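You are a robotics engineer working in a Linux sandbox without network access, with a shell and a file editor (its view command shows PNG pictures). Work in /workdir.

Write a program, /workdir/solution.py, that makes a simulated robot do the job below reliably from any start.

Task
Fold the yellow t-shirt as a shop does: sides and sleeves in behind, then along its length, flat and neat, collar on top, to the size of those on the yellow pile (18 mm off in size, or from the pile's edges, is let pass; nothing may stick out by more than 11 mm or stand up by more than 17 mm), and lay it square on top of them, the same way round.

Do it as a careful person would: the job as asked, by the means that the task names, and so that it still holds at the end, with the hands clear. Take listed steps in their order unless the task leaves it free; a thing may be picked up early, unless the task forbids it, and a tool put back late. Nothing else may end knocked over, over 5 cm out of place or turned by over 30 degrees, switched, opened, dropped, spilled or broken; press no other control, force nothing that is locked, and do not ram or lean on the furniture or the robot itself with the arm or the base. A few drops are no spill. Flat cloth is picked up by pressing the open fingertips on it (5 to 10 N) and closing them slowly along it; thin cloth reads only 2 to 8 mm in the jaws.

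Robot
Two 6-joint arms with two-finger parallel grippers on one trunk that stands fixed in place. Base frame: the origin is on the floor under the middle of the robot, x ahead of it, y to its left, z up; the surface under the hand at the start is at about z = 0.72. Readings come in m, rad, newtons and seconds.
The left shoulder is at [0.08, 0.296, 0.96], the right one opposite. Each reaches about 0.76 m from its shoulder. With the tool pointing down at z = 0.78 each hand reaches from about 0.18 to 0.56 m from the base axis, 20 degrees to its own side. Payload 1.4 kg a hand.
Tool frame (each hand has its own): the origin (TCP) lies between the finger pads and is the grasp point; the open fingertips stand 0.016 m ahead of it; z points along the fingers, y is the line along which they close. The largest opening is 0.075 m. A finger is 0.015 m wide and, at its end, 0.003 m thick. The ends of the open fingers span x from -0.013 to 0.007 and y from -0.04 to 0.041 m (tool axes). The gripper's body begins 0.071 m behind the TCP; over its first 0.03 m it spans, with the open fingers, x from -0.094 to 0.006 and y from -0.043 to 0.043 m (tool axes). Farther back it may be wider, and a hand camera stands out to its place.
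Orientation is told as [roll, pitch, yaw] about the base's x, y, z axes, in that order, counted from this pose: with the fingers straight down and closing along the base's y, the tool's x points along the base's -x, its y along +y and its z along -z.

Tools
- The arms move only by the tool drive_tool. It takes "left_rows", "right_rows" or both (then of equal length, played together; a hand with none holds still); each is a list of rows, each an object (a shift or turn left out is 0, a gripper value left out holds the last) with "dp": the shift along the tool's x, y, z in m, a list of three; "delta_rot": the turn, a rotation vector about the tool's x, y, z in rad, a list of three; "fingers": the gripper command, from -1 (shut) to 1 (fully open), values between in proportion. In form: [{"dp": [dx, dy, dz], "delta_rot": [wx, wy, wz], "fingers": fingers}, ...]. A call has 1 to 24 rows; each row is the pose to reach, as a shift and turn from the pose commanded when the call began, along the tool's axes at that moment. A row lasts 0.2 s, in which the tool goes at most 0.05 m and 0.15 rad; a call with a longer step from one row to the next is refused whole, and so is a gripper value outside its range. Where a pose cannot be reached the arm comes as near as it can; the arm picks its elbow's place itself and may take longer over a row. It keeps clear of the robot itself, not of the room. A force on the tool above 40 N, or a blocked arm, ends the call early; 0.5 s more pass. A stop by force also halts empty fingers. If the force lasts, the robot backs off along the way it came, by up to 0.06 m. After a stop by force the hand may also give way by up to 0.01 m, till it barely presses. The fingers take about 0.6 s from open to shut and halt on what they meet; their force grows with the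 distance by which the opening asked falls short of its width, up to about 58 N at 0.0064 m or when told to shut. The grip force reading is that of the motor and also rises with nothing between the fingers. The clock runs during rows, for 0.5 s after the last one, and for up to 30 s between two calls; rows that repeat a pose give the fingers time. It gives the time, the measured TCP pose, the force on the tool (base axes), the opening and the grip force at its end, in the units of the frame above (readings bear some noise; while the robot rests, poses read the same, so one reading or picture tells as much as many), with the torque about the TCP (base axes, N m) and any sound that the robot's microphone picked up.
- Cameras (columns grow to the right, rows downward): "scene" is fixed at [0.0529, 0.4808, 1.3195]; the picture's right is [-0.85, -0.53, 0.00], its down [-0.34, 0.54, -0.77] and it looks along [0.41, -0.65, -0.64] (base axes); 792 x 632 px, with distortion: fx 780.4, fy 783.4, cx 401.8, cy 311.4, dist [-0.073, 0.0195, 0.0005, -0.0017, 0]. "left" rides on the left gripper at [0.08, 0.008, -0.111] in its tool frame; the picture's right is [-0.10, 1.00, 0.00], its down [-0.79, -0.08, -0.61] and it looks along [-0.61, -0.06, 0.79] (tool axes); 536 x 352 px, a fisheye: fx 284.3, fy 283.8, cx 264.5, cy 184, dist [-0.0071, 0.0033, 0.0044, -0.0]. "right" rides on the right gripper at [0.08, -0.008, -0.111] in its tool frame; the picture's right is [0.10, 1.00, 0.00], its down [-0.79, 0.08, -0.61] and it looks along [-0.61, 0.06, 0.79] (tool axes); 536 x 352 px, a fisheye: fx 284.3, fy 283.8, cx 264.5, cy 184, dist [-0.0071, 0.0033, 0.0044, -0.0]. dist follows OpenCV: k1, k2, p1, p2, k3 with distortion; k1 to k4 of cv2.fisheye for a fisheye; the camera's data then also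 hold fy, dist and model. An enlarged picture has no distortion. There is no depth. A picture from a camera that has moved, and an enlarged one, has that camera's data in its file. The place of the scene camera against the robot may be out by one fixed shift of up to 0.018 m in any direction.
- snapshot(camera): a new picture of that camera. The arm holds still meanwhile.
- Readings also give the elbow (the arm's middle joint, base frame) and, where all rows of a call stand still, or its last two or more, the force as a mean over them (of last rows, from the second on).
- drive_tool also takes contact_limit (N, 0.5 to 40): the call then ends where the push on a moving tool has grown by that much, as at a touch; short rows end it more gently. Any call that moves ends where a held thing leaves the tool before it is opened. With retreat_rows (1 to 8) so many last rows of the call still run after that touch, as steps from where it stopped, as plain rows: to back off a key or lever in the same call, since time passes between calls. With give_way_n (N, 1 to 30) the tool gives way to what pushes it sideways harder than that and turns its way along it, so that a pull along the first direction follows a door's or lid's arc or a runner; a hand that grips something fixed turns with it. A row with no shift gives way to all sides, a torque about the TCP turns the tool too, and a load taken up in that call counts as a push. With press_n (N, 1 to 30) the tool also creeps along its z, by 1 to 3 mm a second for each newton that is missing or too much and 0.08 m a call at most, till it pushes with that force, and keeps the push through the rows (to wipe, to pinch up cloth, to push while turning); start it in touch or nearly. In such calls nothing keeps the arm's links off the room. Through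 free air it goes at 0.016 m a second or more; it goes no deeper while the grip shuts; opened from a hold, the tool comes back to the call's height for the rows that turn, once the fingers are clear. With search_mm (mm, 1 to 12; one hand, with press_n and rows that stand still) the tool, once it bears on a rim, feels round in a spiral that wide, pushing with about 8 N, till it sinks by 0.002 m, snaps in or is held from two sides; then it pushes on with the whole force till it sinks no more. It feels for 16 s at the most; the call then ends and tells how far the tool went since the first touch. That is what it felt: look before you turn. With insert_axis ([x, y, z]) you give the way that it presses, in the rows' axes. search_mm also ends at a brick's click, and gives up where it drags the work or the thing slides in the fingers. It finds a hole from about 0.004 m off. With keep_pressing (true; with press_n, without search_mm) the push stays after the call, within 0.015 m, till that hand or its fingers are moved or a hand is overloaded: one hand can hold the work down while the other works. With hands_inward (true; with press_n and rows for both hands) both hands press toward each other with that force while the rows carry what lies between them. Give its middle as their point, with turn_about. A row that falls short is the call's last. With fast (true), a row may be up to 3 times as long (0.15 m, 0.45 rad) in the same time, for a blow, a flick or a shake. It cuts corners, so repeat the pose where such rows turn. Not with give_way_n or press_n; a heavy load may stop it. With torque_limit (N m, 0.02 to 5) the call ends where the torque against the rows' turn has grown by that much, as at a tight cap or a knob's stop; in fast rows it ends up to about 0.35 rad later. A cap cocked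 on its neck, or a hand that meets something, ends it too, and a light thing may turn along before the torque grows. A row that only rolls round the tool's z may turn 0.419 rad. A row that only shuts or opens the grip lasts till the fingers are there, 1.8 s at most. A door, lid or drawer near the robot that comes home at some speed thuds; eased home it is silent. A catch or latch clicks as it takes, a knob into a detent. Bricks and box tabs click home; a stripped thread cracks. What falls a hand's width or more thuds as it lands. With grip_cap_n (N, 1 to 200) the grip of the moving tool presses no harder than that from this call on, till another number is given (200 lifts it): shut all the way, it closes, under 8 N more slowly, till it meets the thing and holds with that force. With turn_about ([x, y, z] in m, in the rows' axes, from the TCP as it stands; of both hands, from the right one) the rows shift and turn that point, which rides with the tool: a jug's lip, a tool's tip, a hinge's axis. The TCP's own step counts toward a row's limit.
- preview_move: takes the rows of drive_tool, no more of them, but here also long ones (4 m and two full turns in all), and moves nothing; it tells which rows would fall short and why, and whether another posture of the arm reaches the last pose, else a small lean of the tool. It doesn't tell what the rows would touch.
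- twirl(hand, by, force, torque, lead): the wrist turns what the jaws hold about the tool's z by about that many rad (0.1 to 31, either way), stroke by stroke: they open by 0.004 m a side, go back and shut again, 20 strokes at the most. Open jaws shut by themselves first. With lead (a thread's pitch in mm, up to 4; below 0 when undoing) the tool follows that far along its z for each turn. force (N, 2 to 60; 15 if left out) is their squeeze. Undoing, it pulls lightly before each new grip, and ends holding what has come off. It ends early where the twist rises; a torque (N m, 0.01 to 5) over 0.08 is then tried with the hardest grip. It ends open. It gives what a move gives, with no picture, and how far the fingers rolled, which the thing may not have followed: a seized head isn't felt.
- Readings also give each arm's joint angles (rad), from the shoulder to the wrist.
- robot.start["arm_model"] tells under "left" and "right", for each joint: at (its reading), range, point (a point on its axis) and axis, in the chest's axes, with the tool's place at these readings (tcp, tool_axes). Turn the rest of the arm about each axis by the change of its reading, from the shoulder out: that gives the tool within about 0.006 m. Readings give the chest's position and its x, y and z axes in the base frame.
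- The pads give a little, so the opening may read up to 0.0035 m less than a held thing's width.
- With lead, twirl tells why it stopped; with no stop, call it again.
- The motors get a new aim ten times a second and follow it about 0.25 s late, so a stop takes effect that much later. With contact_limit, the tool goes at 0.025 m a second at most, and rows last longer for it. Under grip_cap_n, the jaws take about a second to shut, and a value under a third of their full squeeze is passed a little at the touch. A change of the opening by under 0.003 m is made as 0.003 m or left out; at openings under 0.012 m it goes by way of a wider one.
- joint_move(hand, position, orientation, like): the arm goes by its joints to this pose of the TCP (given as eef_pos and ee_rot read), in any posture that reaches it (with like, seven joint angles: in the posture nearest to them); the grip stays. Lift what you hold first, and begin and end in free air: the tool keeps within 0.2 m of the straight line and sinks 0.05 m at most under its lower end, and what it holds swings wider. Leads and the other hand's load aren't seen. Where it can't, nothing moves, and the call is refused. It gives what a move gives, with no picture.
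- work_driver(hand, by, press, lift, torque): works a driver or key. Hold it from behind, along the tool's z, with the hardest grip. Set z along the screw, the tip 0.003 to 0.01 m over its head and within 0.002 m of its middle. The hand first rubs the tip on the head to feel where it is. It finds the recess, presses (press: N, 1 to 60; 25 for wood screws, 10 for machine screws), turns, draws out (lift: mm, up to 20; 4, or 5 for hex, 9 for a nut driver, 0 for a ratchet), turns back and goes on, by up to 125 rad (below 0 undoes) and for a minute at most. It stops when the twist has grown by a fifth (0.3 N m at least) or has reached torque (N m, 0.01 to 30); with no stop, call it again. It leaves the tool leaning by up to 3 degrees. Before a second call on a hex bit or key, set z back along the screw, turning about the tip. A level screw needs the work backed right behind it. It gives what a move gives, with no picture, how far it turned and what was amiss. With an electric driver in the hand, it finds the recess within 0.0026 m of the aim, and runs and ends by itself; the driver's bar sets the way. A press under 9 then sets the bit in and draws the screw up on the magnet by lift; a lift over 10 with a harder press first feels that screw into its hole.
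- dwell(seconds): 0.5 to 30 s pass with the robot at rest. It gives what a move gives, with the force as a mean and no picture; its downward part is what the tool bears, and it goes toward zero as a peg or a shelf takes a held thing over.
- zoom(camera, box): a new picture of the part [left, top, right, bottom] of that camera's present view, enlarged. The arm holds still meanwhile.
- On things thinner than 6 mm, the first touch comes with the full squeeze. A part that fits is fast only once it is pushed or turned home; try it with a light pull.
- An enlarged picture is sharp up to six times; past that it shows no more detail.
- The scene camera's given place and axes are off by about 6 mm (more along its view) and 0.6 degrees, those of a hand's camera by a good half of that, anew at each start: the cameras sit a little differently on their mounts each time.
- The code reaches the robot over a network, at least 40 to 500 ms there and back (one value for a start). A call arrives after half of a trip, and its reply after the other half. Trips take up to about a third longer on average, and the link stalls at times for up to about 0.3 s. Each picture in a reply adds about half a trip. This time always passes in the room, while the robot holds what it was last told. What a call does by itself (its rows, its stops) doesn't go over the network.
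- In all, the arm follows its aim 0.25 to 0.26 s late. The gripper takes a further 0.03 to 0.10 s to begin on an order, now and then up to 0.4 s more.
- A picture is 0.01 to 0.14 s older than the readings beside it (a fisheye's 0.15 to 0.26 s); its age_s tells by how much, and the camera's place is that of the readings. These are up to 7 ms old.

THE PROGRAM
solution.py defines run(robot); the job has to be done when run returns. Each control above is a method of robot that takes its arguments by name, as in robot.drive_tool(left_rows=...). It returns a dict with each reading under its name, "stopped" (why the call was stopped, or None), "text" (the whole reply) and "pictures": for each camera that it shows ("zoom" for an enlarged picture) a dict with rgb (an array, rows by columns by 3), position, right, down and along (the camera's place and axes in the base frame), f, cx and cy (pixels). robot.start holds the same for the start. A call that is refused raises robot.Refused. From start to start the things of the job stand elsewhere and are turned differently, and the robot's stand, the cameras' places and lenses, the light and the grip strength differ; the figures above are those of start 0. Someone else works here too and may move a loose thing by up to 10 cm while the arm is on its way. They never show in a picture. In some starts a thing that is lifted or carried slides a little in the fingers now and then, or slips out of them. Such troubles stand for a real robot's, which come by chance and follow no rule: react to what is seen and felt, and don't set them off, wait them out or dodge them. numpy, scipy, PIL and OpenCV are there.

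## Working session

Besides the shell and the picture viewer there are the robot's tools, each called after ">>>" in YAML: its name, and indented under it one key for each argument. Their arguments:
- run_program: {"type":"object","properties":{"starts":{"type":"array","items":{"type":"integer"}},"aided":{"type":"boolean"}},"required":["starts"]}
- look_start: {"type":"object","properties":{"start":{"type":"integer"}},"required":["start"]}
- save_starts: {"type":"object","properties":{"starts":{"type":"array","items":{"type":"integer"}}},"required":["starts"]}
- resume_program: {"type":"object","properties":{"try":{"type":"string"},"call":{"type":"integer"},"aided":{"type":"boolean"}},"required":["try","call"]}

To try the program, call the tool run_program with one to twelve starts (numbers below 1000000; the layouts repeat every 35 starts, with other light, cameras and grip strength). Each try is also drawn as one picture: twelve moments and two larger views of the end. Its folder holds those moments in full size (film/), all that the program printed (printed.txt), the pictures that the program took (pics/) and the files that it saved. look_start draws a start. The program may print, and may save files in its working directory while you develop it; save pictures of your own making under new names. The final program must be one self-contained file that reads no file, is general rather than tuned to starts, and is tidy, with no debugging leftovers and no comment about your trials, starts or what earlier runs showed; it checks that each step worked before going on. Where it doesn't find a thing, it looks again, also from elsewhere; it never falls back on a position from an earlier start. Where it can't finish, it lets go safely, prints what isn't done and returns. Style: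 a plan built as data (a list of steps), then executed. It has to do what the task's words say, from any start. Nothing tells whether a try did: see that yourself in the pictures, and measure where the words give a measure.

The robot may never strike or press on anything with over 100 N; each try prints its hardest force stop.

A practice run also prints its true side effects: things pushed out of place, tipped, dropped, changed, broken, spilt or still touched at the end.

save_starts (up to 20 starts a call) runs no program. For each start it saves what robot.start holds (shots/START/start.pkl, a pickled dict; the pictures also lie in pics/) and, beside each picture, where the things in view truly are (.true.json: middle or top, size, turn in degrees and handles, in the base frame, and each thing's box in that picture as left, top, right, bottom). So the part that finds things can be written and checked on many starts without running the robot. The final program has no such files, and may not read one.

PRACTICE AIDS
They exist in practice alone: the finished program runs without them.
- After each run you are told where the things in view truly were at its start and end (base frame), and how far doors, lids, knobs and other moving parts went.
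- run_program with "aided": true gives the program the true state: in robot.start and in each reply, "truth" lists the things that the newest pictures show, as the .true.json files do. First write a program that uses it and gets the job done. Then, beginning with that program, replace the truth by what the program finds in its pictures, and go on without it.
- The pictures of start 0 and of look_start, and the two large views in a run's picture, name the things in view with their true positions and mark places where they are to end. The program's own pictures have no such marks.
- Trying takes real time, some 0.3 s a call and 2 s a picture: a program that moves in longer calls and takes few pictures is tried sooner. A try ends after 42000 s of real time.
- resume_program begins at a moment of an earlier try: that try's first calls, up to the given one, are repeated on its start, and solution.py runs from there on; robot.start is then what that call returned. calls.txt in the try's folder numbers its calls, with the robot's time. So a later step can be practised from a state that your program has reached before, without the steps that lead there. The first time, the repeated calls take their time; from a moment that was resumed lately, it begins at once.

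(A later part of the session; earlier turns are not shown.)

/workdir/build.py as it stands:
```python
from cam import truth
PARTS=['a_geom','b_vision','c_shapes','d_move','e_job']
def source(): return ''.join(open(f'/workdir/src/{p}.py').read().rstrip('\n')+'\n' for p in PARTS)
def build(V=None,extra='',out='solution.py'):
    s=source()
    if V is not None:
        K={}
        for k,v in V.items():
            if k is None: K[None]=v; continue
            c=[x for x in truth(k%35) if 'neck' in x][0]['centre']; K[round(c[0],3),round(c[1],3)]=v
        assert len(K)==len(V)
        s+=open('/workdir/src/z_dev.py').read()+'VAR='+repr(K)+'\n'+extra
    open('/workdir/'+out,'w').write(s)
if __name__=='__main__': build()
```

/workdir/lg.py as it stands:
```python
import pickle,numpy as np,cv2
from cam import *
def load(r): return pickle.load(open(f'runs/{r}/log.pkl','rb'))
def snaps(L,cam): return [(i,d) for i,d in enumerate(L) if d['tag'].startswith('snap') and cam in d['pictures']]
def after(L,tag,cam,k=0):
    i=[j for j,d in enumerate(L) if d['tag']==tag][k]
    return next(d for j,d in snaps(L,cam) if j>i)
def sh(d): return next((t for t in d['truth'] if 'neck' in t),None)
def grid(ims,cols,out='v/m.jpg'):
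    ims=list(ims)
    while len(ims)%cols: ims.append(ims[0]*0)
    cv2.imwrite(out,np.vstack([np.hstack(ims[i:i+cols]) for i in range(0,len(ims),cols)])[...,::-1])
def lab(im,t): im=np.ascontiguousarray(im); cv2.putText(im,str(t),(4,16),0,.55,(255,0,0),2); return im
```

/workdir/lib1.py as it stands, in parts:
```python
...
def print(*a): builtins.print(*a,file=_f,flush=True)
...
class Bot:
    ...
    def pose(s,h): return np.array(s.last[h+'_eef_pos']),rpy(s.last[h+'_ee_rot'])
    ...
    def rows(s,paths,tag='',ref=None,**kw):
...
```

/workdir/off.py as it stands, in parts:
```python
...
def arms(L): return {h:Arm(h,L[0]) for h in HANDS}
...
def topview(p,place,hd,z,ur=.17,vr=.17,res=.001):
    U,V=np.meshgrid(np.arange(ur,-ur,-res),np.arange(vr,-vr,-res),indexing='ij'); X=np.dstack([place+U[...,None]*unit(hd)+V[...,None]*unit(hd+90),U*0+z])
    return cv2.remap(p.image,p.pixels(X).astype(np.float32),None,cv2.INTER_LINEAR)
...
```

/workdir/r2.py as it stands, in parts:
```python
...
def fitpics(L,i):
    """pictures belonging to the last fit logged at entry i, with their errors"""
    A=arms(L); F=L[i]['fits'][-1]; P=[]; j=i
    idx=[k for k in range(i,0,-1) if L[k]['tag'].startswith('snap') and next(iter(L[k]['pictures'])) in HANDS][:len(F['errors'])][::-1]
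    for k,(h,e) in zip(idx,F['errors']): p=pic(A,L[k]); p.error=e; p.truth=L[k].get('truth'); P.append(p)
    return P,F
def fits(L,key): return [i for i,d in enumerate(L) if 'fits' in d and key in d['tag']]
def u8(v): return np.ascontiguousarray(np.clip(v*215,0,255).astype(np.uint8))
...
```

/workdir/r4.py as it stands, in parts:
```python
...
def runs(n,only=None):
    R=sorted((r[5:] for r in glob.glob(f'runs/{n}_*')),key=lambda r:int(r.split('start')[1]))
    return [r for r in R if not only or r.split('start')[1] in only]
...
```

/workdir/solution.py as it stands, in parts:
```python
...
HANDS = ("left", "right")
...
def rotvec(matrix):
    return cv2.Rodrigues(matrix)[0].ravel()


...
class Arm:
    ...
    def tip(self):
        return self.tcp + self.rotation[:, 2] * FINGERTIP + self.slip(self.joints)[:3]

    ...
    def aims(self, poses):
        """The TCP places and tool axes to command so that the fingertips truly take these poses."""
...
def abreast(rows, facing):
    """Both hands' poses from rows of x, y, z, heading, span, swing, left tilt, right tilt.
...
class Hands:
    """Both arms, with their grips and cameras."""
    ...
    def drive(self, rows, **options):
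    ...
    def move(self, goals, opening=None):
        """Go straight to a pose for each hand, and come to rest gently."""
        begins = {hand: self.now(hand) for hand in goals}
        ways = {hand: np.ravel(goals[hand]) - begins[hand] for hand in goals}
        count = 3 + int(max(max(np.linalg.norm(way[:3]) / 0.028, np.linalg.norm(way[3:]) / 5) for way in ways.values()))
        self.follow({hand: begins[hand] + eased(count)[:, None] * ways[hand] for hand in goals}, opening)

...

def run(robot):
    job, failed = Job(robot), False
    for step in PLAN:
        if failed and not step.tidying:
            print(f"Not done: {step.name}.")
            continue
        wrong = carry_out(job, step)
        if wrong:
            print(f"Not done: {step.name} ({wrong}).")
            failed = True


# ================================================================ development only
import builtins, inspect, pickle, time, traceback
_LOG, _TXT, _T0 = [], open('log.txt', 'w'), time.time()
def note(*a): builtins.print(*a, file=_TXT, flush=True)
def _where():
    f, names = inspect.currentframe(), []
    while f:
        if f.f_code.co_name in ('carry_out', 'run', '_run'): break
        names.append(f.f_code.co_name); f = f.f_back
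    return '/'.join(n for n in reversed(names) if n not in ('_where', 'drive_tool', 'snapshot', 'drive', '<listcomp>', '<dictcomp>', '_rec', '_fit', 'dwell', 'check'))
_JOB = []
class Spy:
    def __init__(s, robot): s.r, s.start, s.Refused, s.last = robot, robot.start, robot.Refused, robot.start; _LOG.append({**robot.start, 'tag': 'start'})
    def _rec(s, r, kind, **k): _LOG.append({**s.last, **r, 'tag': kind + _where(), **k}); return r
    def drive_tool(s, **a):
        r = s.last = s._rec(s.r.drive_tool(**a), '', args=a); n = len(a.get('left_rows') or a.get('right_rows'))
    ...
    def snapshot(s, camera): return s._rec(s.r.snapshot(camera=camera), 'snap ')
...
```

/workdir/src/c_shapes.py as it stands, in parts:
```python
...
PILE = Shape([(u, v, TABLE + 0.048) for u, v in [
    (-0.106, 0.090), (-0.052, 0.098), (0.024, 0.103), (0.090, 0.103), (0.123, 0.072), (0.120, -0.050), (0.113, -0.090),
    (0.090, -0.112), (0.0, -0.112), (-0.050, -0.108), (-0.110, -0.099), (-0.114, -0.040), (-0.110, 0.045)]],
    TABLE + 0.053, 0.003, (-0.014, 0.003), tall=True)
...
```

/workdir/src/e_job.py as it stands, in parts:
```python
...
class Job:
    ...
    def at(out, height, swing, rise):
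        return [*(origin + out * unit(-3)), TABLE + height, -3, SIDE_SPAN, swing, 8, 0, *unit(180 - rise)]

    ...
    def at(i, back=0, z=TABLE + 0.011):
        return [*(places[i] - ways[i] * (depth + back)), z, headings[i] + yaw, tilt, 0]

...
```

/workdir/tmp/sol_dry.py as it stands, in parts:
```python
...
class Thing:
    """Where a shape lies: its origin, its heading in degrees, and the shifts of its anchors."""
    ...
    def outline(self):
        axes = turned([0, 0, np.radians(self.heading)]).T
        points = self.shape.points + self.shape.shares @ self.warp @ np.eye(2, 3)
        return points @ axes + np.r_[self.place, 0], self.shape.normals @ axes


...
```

```bash
cd /workdir && cat r1.py r2.py r4.py r7old.py r9.py d3.py
```

```text
from off import *
import sys
def truths(r):
    out=[]
    for l in open(f'runs/{r}/log.txt'):
        if l.startswith('TRUTH'): _,k,x=l.split(' ',2); out.append((k,*eval(x)))
    return out
def loc(P,o,h): P=np.array(P); return np.c_[(P[:,:2]-o)@unit(h),(P[:,:2]-o)@unit(h+90),P[:,2]]
def f(X,z=None): return ' '.join('(%4d %4d'%(x[0]*1e3,x[1]*1e3)+(')' if z is None else ' %3d)'%((x[2]-z)*1e3)) for x in X)
def order(X): return X[np.argsort(np.arctan2(X[:,1],X[:,0]))]
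if __name__=='__main__':
  for r in sorted(glob.glob(f'runs/{sys.argv[1]}_*')):
    r=r[5:]; print(r,open(f'runs/{r}/log.txt').readline().strip()[4:])
    for k,t,pl in truths(r):
        if t and k in('fold_sides','turn_strip'):
            nk=np.array(t['neck'][:2]); c=np.array(t['corners'])[:,:2]; hem=c[np.argsort(np.linalg.norm(c-nk,axis=1))[2:]].mean(0); h=bearing(nk-hem); o=nk-unit(h)*.2435
            print('   ',k[:6],f(order(loc(t['corners'],o,h))),'own',f(loc(t['own_corners'],o,h)),t['top_z'],t['lies_open'])
        if t and pl and k in('fold_onto_pile','pat'):
            o,h=np.array(pl[-1][0][:2]),pl[-1][1]
            print('   ',k[:6],f(order(loc(t['corners'],o,h))),'own',f(loc(t['own_corners']+[t['neck']],o,h),.782),t['top_z'],t['lies_open'])
from r1 import *
def fitpics(L,i):
    """pictures belonging to the last fit logged at entry i, with their errors"""
    A=arms(L); F=L[i]['fits'][-1]; P=[]; j=i
    idx=[k for k in range(i,0,-1) if L[k]['tag'].startswith('snap') and next(iter(L[k]['pictures'])) in HANDS][:len(F['errors'])][::-1]
    for k,(h,e) in zip(idx,F['errors']): p=pic(A,L[k]); p.error=e; p.truth=L[k].get('truth'); P.append(p)
    return P,F
def fits(L,key): return [i for i,d in enumerate(L) if 'fits' in d and key in d['tag']]
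def u8(v): return np.ascontiguousarray(np.clip(v*215,0,255).astype(np.uint8))
if __name__=='__main__':
  ims=[]
  for r in sorted(glob.glob(f'runs/{sys.argv[1]}_*')):
    r=r[5:]; L=load(r); I=fits(L,'shirt_is_on_pile')
    if not I: continue
    P,F=fitpics(L,I[0]); k,t,pl=next(x for x in truths(r) if x[0]=='fold_onto_pile'); c,h=np.array(pl[-1][0][:2]),pl[-1][1]
    im=u8(topview(P[0],c,h,.79,.17,.17,.001)); cv2.rectangle(im,(170-107,170-122),(170+107,170+122),(0,0,255),1)
    for k,col in (('corners',(255,0,0)),('own_corners',(0,150,0))):
        for x in t[k]: d=np.array(x[:2])-c; cv2.circle(im,(int(170-d@unit(h+90)*1e3),int(170-d@unit(h)*1e3)),3,col,-1)
    ims.append(lab(im,f"{r[9:]} {t['lies_open']} {t['top_z']}"))
  grid(ims,4)
"""python r4.py RUN tag,tag,... [starts] : merged top views at the first fit with that tag"""
from r2 import *
def merged(P,place,hd,z,ur,vr,res):
    V=[topview(p,place,hd,z,ur,vr,res) for p in P]; M=[(v.min(2)>.08)*(v.max(2)>.3)*1.+1e-3 for v in V]
    return u8(sum(v*m[...,None] for v,m in zip(V,M))/sum(M)[...,None])
def runs(n,only=None):
    R=sorted((r[5:] for r in glob.glob(f'runs/{n}_*')),key=lambda r:int(r.split('start')[1]))
    return [r for r in R if not only or r.split('start')[1] in only]
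if __name__=='__main__':
  ims=[]; tags=sys.argv[2].split(',')
  for tag in tags:
   for r in runs(sys.argv[1],sys.argv[3:]):
    L=load(r); I=fits(L,tag); im=np.zeros((280,270,3),np.uint8)
    if I:
        P,F=fitpics(L,I[0]); im=merged(P,F['place'],F['heading'],.727,.28,.27,.002)[:280,:270]; lab(im,f"{r[9:]} {F['agree']:.2f}")
    ims.append(im)
  grid(ims,6)
"""python r7.py RUN : numbers and top views of the packet as laid"""
from r4 import *
ims=[]
for r in runs(sys.argv[1],sys.argv[2:]):
    L=load(r); v=eval(open(f'runs/{r}/log.txt').readline()[4:]); T=truths(r)
    P=[d for d in L if d['tag'].endswith('take_by_sides/follow')]
    print(r[9:],{k[-5:]:x for k,x in v.items() if k not in('FOLD_TILTS','SIDE_PINCHES','STRIP_PLACE')},'jaws',[(round(d['left_opening']*1e3,1),round(d['right_opening']*1e3,1)) for d in P],[l.strip()[8:60] for l in open(f'runs/{r}/log.txt') if l.startswith('TROUBLE')][:3])
    for k,t,pl in T:
        if t and k in('turn_strip','fold_in_half'):
            nk=np.array(t['neck'][:2]); c=np.array(t['centre'][:2]); h=bearing(nk-c) if k=='turn_strip' else h; o=nk-unit(h)*(.2435 if k=='turn_strip' else .12)
            print('   ',k[-5:],f(order(loc(t['corners'],o,h))),'own',f(loc(t['own_corners'],o,h)),t['top_z'])
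        if t and pl and k=='fold_onto_pile':
            o,h=np.array(pl[-1][0][:2]),pl[-1][1]
            print('    laid ',f(order(loc(t['corners'],o,h))),'own',f(loc(t['own_corners']+[t['neck']],o,h),.782),t['top_z'],t['lies_open'],'pile',[int(x*1e3) for x in loc([p[0] for p in pl],o,h)[:2,0]],round(h))
            I=fits(L,'shirt_is_on_pile')
            if I:
                P,F=fitpics(L,I[0]); im=u8(topview(P[0],o,h,.795,.168,.168,.0012))[:280,:280]; cv2.rectangle(im,(140-89,140-102),(140+89,140+102),(0,0,255),1); ims.append(lab(im,f"{r[9:]} {t['top_z']}"))
grid(ims,6)
"""python r9.py RUN start substring cam scale cols : extra snapshots after calls with that tag"""
from r4 import *
ims=[]; sc=float(sys.argv[5])
for r in runs(sys.argv[1],sys.argv[2].split(',')):
    L=load(r)
    for i,d in enumerate(L):
        if any(s in d.get('after','')+d.get('mark','') for s in sys.argv[3].split(',')):
            for cam,p in d['pictures'].items():
                if cam in sys.argv[4].split(',') and d['tag'].startswith('snap'):
                    im=np.ascontiguousarray(p['rgb']); im=cv2.resize(im,(int(536*sc),int(352*sc)) if cam!='scene' else (int(536*sc),int(352*sc)),interpolation=cv2.INTER_AREA) if cam!='scene' else cv2.resize(im[-450:,:686],(int(536*sc),int(352*sc)),interpolation=cv2.INTER_AREA)
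                    ims.append(lab(im,f"{r[9:]} {i} {cam[0]} {(d.get('after') or d.get('mark'))[-16:]}"))
grid(ims,int(sys.argv[6]))
"""dry runs of given variants over layouts: shortfalls of place and orientation"""
from build import *
import sys,dry,io,contextlib
def check(V,starts=None):
    for s,v in V.items():
        build({None:v},'','tmp/sol_dry.py'); f=io.StringIO()
        with contextlib.redirect_stdout(f): dry.dry(s,'/workdir/tmp/sol_dry.py')
        t=f.getvalue().strip().split('\n'); print(s,t[-1],t[:-1][:4])
        for l in open('tmp/log.txt'):
            if 'ORI' in l or 'TROUBLE' in l or 'Error' in l: print('    ',l.strip()[:150])
```

```bash
cd /workdir && python r7old.py 019 2>&1 | cut -c1-230; ls runs | tail -15; cat start0/pics/000_scene.true.json 2>/dev/null | head -c 2500; ls shots/0
```

```text
3 {'LAY': [(0.19, 0.27, 45), (0.18, 0.195, 42), (0.1, 0.125, 35), (0.0, 0.06, 28)], '_SPAN': 0.12, 'FORCE': 12, 'ENING': 0.05} jaws [] []
    strip (-215  -79) ( 241  -92) ( 233   91) (-229   66) own (-221   -9) (-210  -35) ( 138   33) ( 160  -62) 0.752
    laid  ( -89  -76) ( 126  -95) (  93  143) (-118   92) own ( 105   84   7) ( 124  -10   7) (  87   33   5) (  90    7  19) ( 124   34  -4) 0.814 0.29 pile [12, 18] 5
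4 {'LAY': [(0.25, 0.26, 45), (0.235, 0.185, 42), (0.13, 0.085, 33), (0.02, 0.04, 27)], '_SPAN': 0.12, 'FORCE': 12, 'ENING': 0.05} jaws [] []
    strip (-219  -74) ( 240  -92) ( 233   92) (-228   80) own (-226   26) (-219    3) ( 139   52) ( 150  -73) 0.751
    laid  ( -70  -69) ( 152 -104) ( 144  126) ( -77   99) own ( 138   72  -4) ( 151  -37 -16) ( 118   27   3) ( 113  -23  14) ( 152    7 -20) 0.815 0.28 pile [28, 33] -16
5 {'LAY': [(0.145, 0.29, 45), (0.14, 0.235, 42), (0.01, 0.125, 33), (-0.06, 0.055, 26)], '_SPAN': 0.12, 'FORCE': 12, 'ENING': 0.05} jaws [] []
    strip (-222  -98) ( 251  -74) ( 233   93) (-228   80) own (-232    3) (-231  -11) ( 128   76) ( 151  -66) 0.745
    laid  (-109  -68) ( 120 -105) ( 117  116) ( -96   89) own ( 127   66   8) ( 127  -40   0) (  64   43   6) (  97  -22  12) ( 128  -25   4) 0.819 0.27 pile [4, 10] -17
7 {'LAY': [(0.19, 0.27, 45), (0.18, 0.195, 42), (0.1, 0.125, 35), (0.0, 0.06, 28)], '_SPAN': 0.16, 'FORCE': 12, 'ENING': 0.05} jaws [] []
    strip (-221  -93) ( 245  -83) ( 234   92) (-229   92) own (-232   19) (-228  -15) ( 132   54) ( 149  -73) 0.744
    laid  (-112  -79) ( 112 -123) ( 104  128) ( -93   87) own ( 122   53  12) ( 117  -42   9) (  90    5   9) ( 112   21   8) ( 129  -23   7) 0.819 0.3 pile [8, 13] -5
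8 {'LAY': [(0.25, 0.26, 45), (0.235, 0.185, 42), (0.13, 0.085, 33), (0.02, 0.04, 27)], '_SPAN': 0.16, 'FORCE': 20, 'ENING': 0.06} jaws [] []
    strip (-226  -97) ( 263  -54) ( 230   99) (-231   75) own (-231    8) (-230  -25) ( 122   38) ( 152  -57) 0.744
    laid  (   0  -94) ( 203 -122) ( 193  123) (   1   81) own ( 204   55 -55) ( 206  -72 -54) ( 167   -8 -43) ( 174   -5 -47) ( 210  -17 -60) 0.814 0.27 pile [47, 31] -14
9 {'LAY': [(0.25, 0.26, 45), (0.235, 0.185, 42), (0.13, 0.085, 33), (0.02, 0.04, 27)], '_SPAN': 0.12, 'FORCE': 20, 'ENING': 0.06} jaws [] ['a move was stopped: stopped in row 1 (right hand): t', 'the pile is not back in its place'
    strip (-229  -95) ( 241  -91) ( 229   97) (-231   87) own (-235   20) (-229   -7) ( 138   65) ( 147  -48) 0.744
    laid  (  -2  -86) ( 187 -135) ( 194   97) (  -2   72) own ( 168   66 -60) ( 171  -43 -59) ( 159   19 -48) ( 160  -41 -26) ( 205  -22 -60) 0.819 0.26 pile [37, 24] 20
13 {'LAY': [(0.25, 0.26, 45), (0.235, 0.185, 42), (0.13, 0.085, 33), (0.02, 0.04, 27)], '_SPAN': 0.16, 'FORCE': 12, 'ENING': 0.05} jaws [] []
    strip (-226 -107) ( 245  -82) ( 228   99) (-232   81) own (-233    7) (-232  -19) ( 132   54) ( 153  -64) 0.74
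    laid  (  -9 -100) ( 216 -120) ( 205   94) (   6   82) own ( 202   29 -51) ( 199  -39 -39) ( 173   18 -16) ( 178  -52  -7) ( 208  -38 -49) 0.812 0.25 pile [67, 60] -9
16 {'LAY': [(0.145, 0.29, 45), (0.14, 0.235, 42), (0.01, 0.125, 33), (-0.06, 0.055, 26)], '_SPAN': 0.12, 'FORCE': 20, 'ENING': 0.06} jaws [] ['a move was stopped: stopped in row 13 (right hand): ']
    strip (-223  -70) ( 244  -52) ( 220   90) (-243   87) own (-231   11) (-179   -5) ( 122   65) ( 138  -12) 0.759
    laid  (-117  -80) ( 112 -104) ( 117  107) ( -97   98) own (  68  -32   4) (  66  -25   9) (  79   16  14) (  56  -28  18) ( 155    8 -10) 0.829 0.29 pile [4, 10] -9
26 {'LAY': [(0.145, 0.29, 45), (0.14, 0.235, 42), (0.01, 0.125, 33), (-0.06, 0.055, 26)], '_SPAN': 0.16, 'FORCE': 12, 'ENING': 0.05} jaws [] []
    strip (-220 -109) ( 264  -55) ( 227  101) (-230   68) own (-226   -5) (-232  -30) ( 119   64) ( 156  -46) 0.744
    laid  ( -98  -84) ( 120 -120) ( 107  126) ( -99   84) own ( 122   57   8) ( 131  -99 -15) (  88   25   7) ( 100    4  12) ( 129   -8   1) 0.818 0.29 pile [8, 13] 9
29 {'LAY': [(0.145, 0.29, 45), (0.14, 0.235, 42), (0.01, 0.125, 33), (-0.06, 0.055, 26)], '_SPAN': 0.16, 'FORCE': 20, 'ENING': 0.06} jaws [] []
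    strip (-207  -51) ( 252  -55) ( 225   98) (-228  106) own (-225   36) (-172    3) ( 142   47) ( 141  -60) 0.756
    laid  (-116  -96) ( 104 -121) ( 117  110) (-110   98) own (  73   19   2) (  72  -74   1) (  79  -29   8) (  63  -26  22) ( 149   12  -7) 0.83 0.33 pile [7, 13] 5
30 {'LAY': [(0.19, 0.27, 45), (0.18, 0.195, 42), (0.1, 0.125, 35), (0.0, 0.06, 28)], '_SPAN': 0.12, 'FORCE': 20, 'ENING': 0.06} jaws [] ['a move was stopped: stopped in row 1 (right hand): t']
    strip (-225  -80) ( 240  -94) ( 233   92) (-230   77) own (-230   11) (-222   -3) ( 127   38) ( 149  -66) 0.752
    laid  (-119  -63) ( 109 -114) ( 118  103) (-111   84) own (  89   69   4) (  90  -27   6) (  51   41   5) (  73  -37  16) ( 126   -9  -5) 0.827 0.28 pile [5, 10] -6
34 {'LAY': [(0.19, 0.27, 45), (0.18, 0.195, 42), (0.1, 0.125, 35), (0.0, 0.06, 28)], '_SPAN': 0.16, 'FORCE': 20, 'ENING': 0.06} jaws [] []
    strip (-232  -69) ( 231 -109) ( 236   92) (-227   96) own (-230   26) (-221    2) ( 152   42) ( 146  -61) 0.744
    laid  (-104  -77) ( 111 -122) ( 119  120) (-102  103) own ( 124   67  10) ( 113  -21  10) ( 101    0   7) (  89   12  14) ( 130   20  -2) 0.813 0.31 pile [19, 26] -18
023_start7
023_start8
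023_start9
024_start13
024_start16
024_start26
024_start29
024_start3
024_start30
024_start34
024_start4
024_start5
024_start7
024_start8
024_start9
pics
start.pkl
```

View /workdir/v/m.jpg

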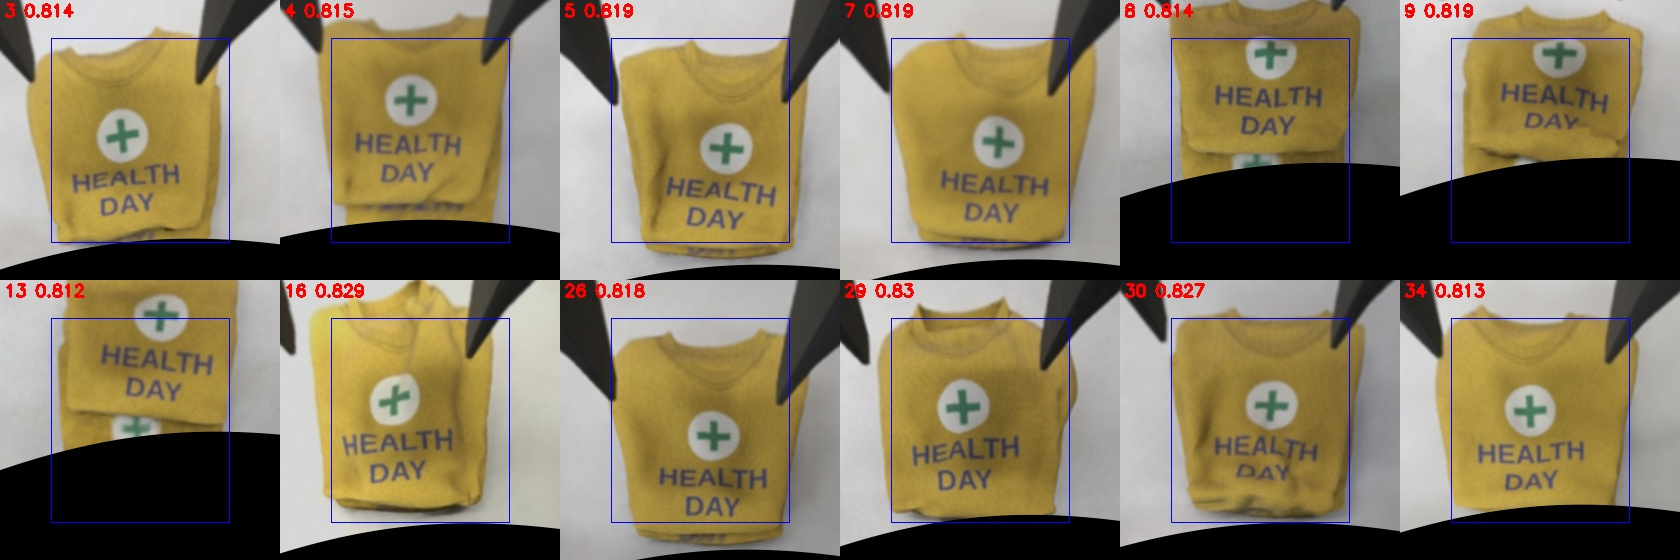

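```bash
cd /workdir && cat off.py | head -60; cat cam.py | head -40; cat > r12.py <<'EOF'
"""python r12.py RUN tag : pile fit against truth"""
from r4 import *
ims=[]
for r in runs(sys.argv[1],sys.argv[3:]):
    L=load(r); I=fits(L,sys.argv[2])
    if not I: continue
    P,F=fitpics(L,I[0]); pl=sorted([t for t in P[0].truth if t['name'].startswith('folded')],key=lambda t:t['centre'][2])
    o,h=np.array(pl[-1]['centre'][:2]),pl[-1]['yaw']+90
    im=u8(topview(P[0],o,h,.773,.168,.168,.0012))[:280,:280]; cv2.rectangle(im,(140-89,140-102),(140+89,140+102),(0,0,255),1)
    T=Thing(PILE,F['place'],F['heading'])
    for p in loc(T.outline()[0],o,h): cv2.circle(im,(int(140-p[1]/.0012),int(140-p[0]/.0012)),1,(255,0,0),-1)
    d=loc([[*T.at(.006,-.005),0]],o,h)[0]
    print(r[9:],(d[:2]*1e3).round(0),round(F['heading']-h,1),F['n'],round(F['agree'],2),[ (loc([t['centre']],o,h)[0][:2]*1e3).round().tolist()+[round(t['yaw']+90-h,1)] for t in pl[:2]],pl[-1].get('size'))
    ims.append(lab(im,f"{r[9:]}"))
print(pl[-1])
grid(ims,6)
EOF
python r12.py 024 pile_is_seen
```

```text
"""offline helpers: run the program's own vision on logged pictures"""
import pickle,numpy as np,cv2,glob,time
from lg import load,snaps,after,sh,grid,lab
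exec(''.join(open(f'/workdir/src/{f}.py').read() for f in('a_geom','b_vision','c_shapes')))
np.set_printoptions(precision=1,suppress=True,linewidth=200)
def arms(L): return {h:Arm(h,L[0]) for h in HANDS}
def pic(A,d,h=None):
    h=h or next(iter(d['pictures'])); A[h].read(d); return Picture(d['pictures'][h],A[h])
def pics(A,L,tag,k=0,hands=HANDS):
    i=[j for j,d in enumerate(L) if d['tag']==tag][k]+1; out=[]
    while i<len(L) and L[i]['tag'].startswith('snap'):
        if next(iter(L[i]['pictures'])) in hands: out.append(pic(A,L[i])); out[-1].truth=L[i].get('truth')
        i+=1
    return out
def tshirt(P):
    t=next(x for p in P for x in p.truth if 'neck' in x); return t
def flat_truth(t):
    c=np.array(t['own_corners'])[:,:2]; o=(c[0]+c[1])/2; hd=bearing(np.array(t['neck'][:2])-o); return Thing(SHIRT,o-unit(hd)*HEM,hd)
def pile_truth(P):
    t=max((x for p in P for x in p.truth if x['name'].startswith('folded')),key=lambda x:x['centre'][2]); return np.array(t['centre'][:2]),t['yaw']+90
def calibrate(A,L,truth=False):
    P=pics(A,L,'look',0)+pics(A,L,'look',1)
    g=flat_truth(tshirt(P)) if truth else search(P,SHIRT,(.3,.65,-.2,.3),np.arange(-30,31,5))
    t=fit(P,g,1e-4 if truth else .05,ERROR_SPREAD,(.06,.045,.03,.018,.01,.008))
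    for h in HANDS: A[h].usual_error=A[h].error=np.mean([p.error for p in P if p.arm.hand==h],0)
    return t,g,P
def draw(p,t,txt=''):
    im=np.ascontiguousarray(np.clip(p.image*215,0,255).astype(np.uint8)); X,N=t.outline(); ok,uv,_=p.edges(X,N,.008)
    for q,k in zip(p.pixels(X),ok): cv2.circle(im,tuple(int(x) for x in np.clip(q,-999,999)),2,(0,0,255) if k else (255,0,0),-1)
    return lab(im,txt)
def topview(p,place,hd,z,ur=.17,vr=.17,res=.001):
    U,V=np.meshgrid(np.arange(ur,-ur,-res),np.arange(vr,-vr,-res),indexing='ij'); X=np.dstack([place+U[...,None]*unit(hd)+V[...,None]*unit(hd+90),U*0+z])
    return cv2.remap(p.image,p.pixels(X).astype(np.float32),None,cv2.INTER_LINEAR)
RUNS=[r[5:] for r in sorted(glob.glob('runs/013_*')+glob.glob('runs/010_*'))]
import numpy as np, cv2, pickle, json
from kin import *
def camR(p):
    R=np.array([p['right'],p['down'],p['along']],float).T
    u,_,vt=np.linalg.svd(R); return u@vt
def project(p,X,R=None,t=None):
    R=camR(p) if R is None else R; t=np.array(p['position']) if t is None else t
    c=(np.asarray(X,float)-t)@R; d=p.get('dist',np.zeros(5)); fy=p.get('fy',p['f'])
    if p.get('model')=='fisheye':
        r=np.hypot(c[...,0],c[...,1]); th=np.arctan2(r,c[...,2]); t2=th*th
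        s=th*(1+t2*(d[0]+t2*(d[1]+t2*(d[2]+t2*d[3]))))/np.maximum(r,1e-9)
        return np.stack([p['cx']+p['f']*c[...,0]*s,p['cy']+fy*c[...,1]*s],-1)
    z=np.maximum(c[...,2],1e-3); x=c[...,0]/z;y=c[...,1]/z;r2=np.minimum(x*x+y*y,1.5);k=1+r2*(d[0]+r2*(d[1]+r2*d[4]))
    return np.stack([p['cx']+p['f']*(x*k+2*d[2]*x*y+d[3]*(r2+2*x*x)),p['cy']+fy*(y*k+d[2]*(r2+2*y*y)+2*d[3]*x*y)],-1)
def rays(p,uv):
    uv=np.asarray(uv,float).reshape(-1,1,2); K=np.array([[p['f'],0,p['cx']],[0,p.get('fy',p['f']),p['cy']],[0,0,1]])
    if p.get('model')=='fisheye':
        x=(uv[:,0,0]-p['cx'])/p['f'];y=(uv[:,0,1]-p['cy'])/p['fy'];rd=np.hypot(x,y);th=rd.copy();d=p['dist']
        for i in range(5):
            t2=th*th; th=rd/(1+t2*(d[0]+t2*(d[1]+t2*(d[2]+t2*d[3]))))
        s=np.sin(th)/np.maximum(rd,1e-9); return np.stack([x*s,y*s,np.cos(th)],-1)
    n=cv2.undistortPoints(uv,K,np.array(p.get('dist',np.zeros(5)),float))[:,0]; v=np.c_[n,np.ones(len(n))]; return v/np.linalg.norm(v,axis=1,keepdims=True)
def onplane(p,uv,z,R=None,t=None):
    R=camR(p) if R is None else R; t=np.array(p['position']) if t is None else t
    d=rays(p,uv)@R.T; return t+d*((z-t[2])/d[:,2])[:,None]
def shirt_frame(t):
    c=np.array(t['own_corners'])[:,:2]; o=(c[0]+c[1])/2; u=(c[2]+c[3])/2-o; u/=np.linalg.norm(u); return o,u,np.array([-u[1],u[0]])
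def truth(s):
    seen={}
    for c in ['scene','left','right']:
        for t in json.load(open(f'shots/{s}/pics/000_{c}.true.json'))['things']: seen[(t['name'],tuple(t['centre']))]=t
    return list(seen.values())
def rect(p,o,u,v,z=.724,R=None,t=None,res=.001,ur=(-.05,.55),vr=(-.33,.33)):
    U,V=np.meshgrid(np.arange(ur[1],ur[0],-res),np.arange(vr[1],vr[0],-res),indexing='ij')
    X=np.dstack([o[0]+U*u[0]+V*v[0],o[1]+U*u[1]+V*v[1],U*0+z]); m=project(p,X,R,t).astype(np.float32)
    return cv2.remap(p['rgb'],m[...,0],m[...,1],cv2.INTER_LINEAR)
3 [-14.  -8.] -1.6 59 1.0 [[4.0, 4.0, -2.0], [13.0, 1.0, 1.0]] [0.215, 0.244, 0.021]
4 [-6. -7.] -1.0 60 1.0 [[3.0, 3.0, -2.0], [11.0, -1.0, 1.0]] [0.215, 0.244, 0.021]
5 [-6.  1.] -0.2 63 1.0 [[7.0, 8.0, -2.0], [13.0, 3.0, 1.0]] [0.215, 0.244, 0.021]
7 [ 7. -7.] 0.3 60 1.0 [[3.0, -2.0, -2.0], [10.0, -5.0, 1.0]] [0.215, 0.244, 0.021]
8 [ 1. -2.] 0.4 63 1.0 [[6.0, 6.0, -1.0], [13.0, 2.0, 1.0]] [0.215, 0.244, 0.021]
9 [  1. -11.] -0.8 59 1.0 [[3.0, 2.0, -1.0], [0.0, 0.0, 0.0]] [0.215, 0.244, 0.021]
13 [ 4. -7.] 0.6 60 1.0 [[7.0, 8.0, -1.0], [13.0, 3.0, 1.0]] [0.215, 0.244, 0.021]
16 [17. -4.] 3.2 50 1.0 [[8.0, 8.0, -1.0], [13.0, 1.0, 1.0]] [0.215, 0.244, 0.021]
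26 [-23. -11.] -0.1 58 1.0 [[6.0, 6.0, -2.0], [13.0, 2.0, 1.0]] [0.215, 0.244, 0.021]
29 [ 3. -6.] 1.4 60 1.0 [[4.0, 4.0, -1.0], [13.0, 1.0, 1.0]] [0.215, 0.244, 0.021]
30 [ 8. -7.] -0.3 63 1.0 [[4.0, -1.0, -1.0], [11.0, -8.0, 1.0]] [0.215, 0.244, 0.021]
34 [ 0. -5.] -1.2 59 1.0 [[3.0, -3.0, -2.0], [9.0, -6.0, 1.0]] [0.215, 0.244, 0.021]
{'name': 'folded yellow t-shirt', 'centre': [0.316, -0.333, 0.772], 'size': [0.215, 0.244, 0.021], 'yaw': -96.0, 'tilt': 0, 'foot_top_z': [0.761, 0.782]}
```

View /workdir/v/m.jpg

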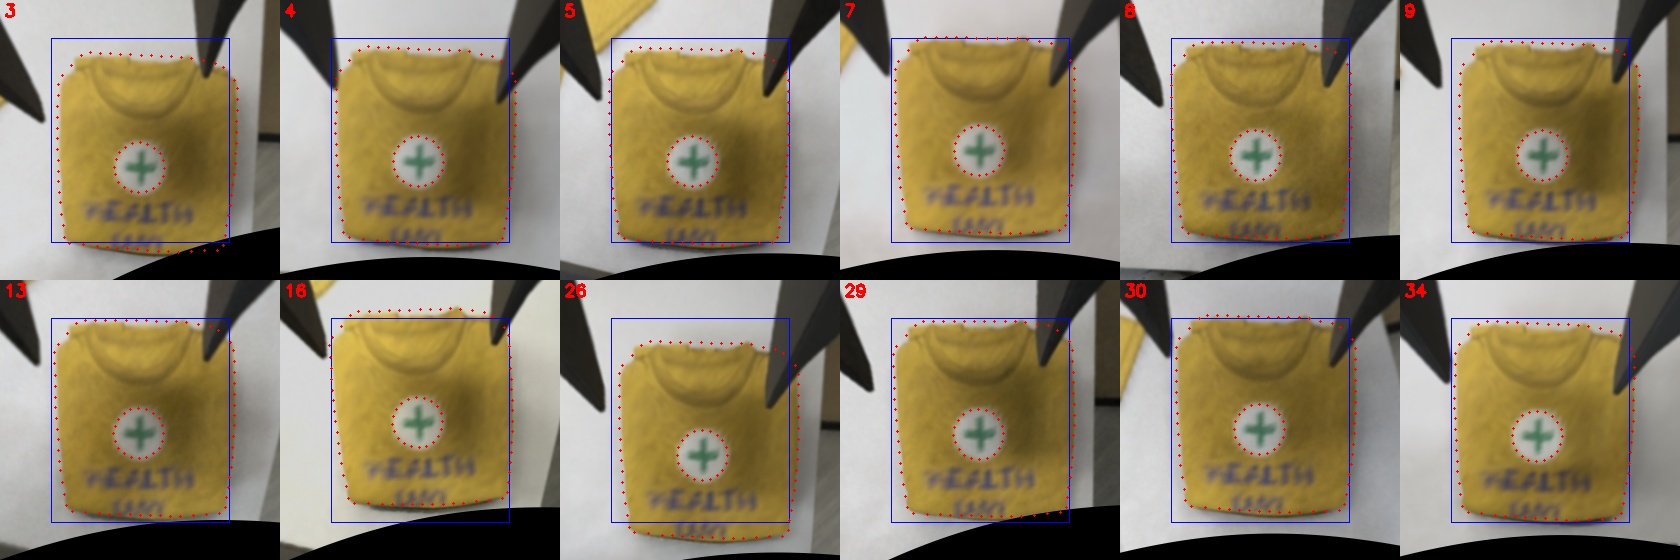

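```bash
cd /workdir && head -1 runs/019_start3/log.txt runs/019_start7/log.txt && cat > e7.py <<'EOF'
from build import *
s=source()+'''
def run(robot):
    H=Hands(robot)
    def go(span,tilt,z=.84,swing=0,x=.43,y=.1,op=.05):
        try: H.move(abreast([x,y,z,0,span,swing,tilt,tilt],True),op)
        except Trouble as t: print('T',t)
        return [np.round((a.tip()-a.pose[:3])*1e3).astype(int).tolist() for a in H.arms.values()]
    go(.2,40)
    for span in (.12,.10,.08,.06):
        go(span,48)
        for tilt in range(45,14,-3):
            P=abreast([.43,.1,.84,0,span,0,tilt,tilt],True); rows={}
            for h,p in P.items():
                arm=H.arms[h]; rows[h+'_rows']=[{'dp':(arm.rotation.T@(q-arm.tcp)).tolist(),'delta_rot':rotvec(arm.rotation.T@R).tolist()} for q,R in arm.aims(p)]
            t=robot.preview_move(**rows)['text'].replace('\\n',' ')
            if 'short' in t or 'meet' in t or tilt==45: print(span,tilt,t[:230])
            if 'meet' in t: break
    go(.1,40); a=[x.tip() for x in H.arms.values()]
    t=np.radians(40)
    try:
        H.drive({h:[{'dp':[0,0,0]}]*5 for h in HANDS},press_n=5,insert_axis=[float(np.sin(t)),0,float(np.cos(t))])
    except Trouble as e: print(e)
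    print([np.round((x.tip()-b)*1e3,1) for x,b in zip(H.arms.values(),a)])
    for tilt in (25,40):
        go(.1+.1*(tilt<30),tilt,.85); robot.snapshot(camera='left'); robot.snapshot(camera='right'); robot.snapshot(camera='scene')
'''
open('solution.py','w').write(s)
EOF
python e7.py
```

```text
==> runs/019_start3/log.txt <==
VAR {'LAY': [(0.19, 0.27, 45), (0.18, 0.195, 42), (0.1, 0.125, 35), (0.0, 0.06, 28)], 'FOLD_SPAN': 0.12, 'FOLD_TILTS': (32, 28), 'FOLD_FORCE': 12, 'FOLD_OPENING': 0.05}

==> runs/019_start7/log.txt <==
VAR {'LAY': [(0.19, 0.27, 45), (0.18, 0.195, 42), (0.1, 0.125, 35), (0.0, 0.06, 28)], 'FOLD_SPAN': 0.16, 'FOLD_TILTS': (25, 20), 'FOLD_FORCE': 12, 'FOLD_OPENING': 0.05}
```

>>> run_program:
  starts: [5]
  aided: true

```text
start 5: the program ran to its end; ended at 25 s after 56 calls; force stops 0; side effects: none; picture: runs/025_start5/film.png
truly, at the start (base frame, m): yellow t-shirt middle [0.42, -0.006, 0.722], its own corners (two of the hem, then the upper outer ends) [[0.163, 0.18, 0.722], [0.158, -0.185, 0.723], [0.543, -0.282, 0.723], [0.551, 0.266, 0.723]], the middle of its top edge [0.644, -0.01, 0.722], 100% lying open; folded yellow t-shirt middle [0.328, -0.399, 0.772], turned -76.0 degrees; folded yellow t-shirt middle [0.34, -0.393, 0.751], turned -75.0 degrees; folded yellow t-shirt middle [0.333, -0.389, 0.73], turned -78.0 degrees; red tape gun middle [0.364, 0.464, 0.749], turned 10.0 degrees
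truly, at the end (base frame, m): yellow t-shirt middle [0.42, -0.006, 0.722], its own corners (two of the hem, then the upper outer ends) [[0.163, 0.18, 0.722], [0.158, -0.185, 0.723], [0.543, -0.282, 0.723], [0.551, 0.266, 0.723]], the middle of its top edge [0.644, -0.01, 0.722], 100% lying open; red tape gun middle [0.364, 0.464, 0.749], turned 10.0 degrees
0.12 45 every row is in reach
0.1 45 every row is in reach
0.1 15 left hand would fall short: row 1 (row 1: the arm would meet the other arm; short by 0.001 m and 0.087 rad; another posture of the arm reaches the last pose)
0.08 45 every row is in reach
0.08 18 left hand would fall short: row 1 (row 1: the arm would meet the other arm; short by 0.001 m and 0.07 rad; another posture of the arm reaches the last pose) right hand would fall short: row 1 (row 1: the arm would meet the other a
0.06 45 every row is in reach
0.06 21 left hand would fall short: row 1 (row 1: the arm would meet the other arm; short by 0.001 m and 0.087 rad; another posture of the arm reaches the last pose) right hand would fall short: row 1 (row 1: the arm would meet the other 
[array([ -0.5,   0.3, -11.8]), array([ -0. ,   0.3, -13. ])]
```

```bash
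cd /workdir && ls runs/025_start5/pics/*.png && python - <<'EOF'
import glob,cv2,numpy as np
F=sorted(glob.glob('runs/025_start5/pics/*.png'))[-6:]
I=[cv2.resize(cv2.imread(f),(536,352)) for f in F]
cv2.imwrite('v/m.jpg',np.vstack([np.hstack(I[:3]),np.hstack(I[3:])]))
EOF
```

```text
runs/025_start5/pics/000_left.png
runs/025_start5/pics/000_right.png
runs/025_start5/pics/000_scene.png
runs/025_start5/pics/054_left.png
runs/025_start5/pics/055_right.png
runs/025_start5/pics/056_scene.png
runs/025_start5/pics/058_left.png
runs/025_start5/pics/059_right.png
runs/025_start5/pics/060_scene.png
```

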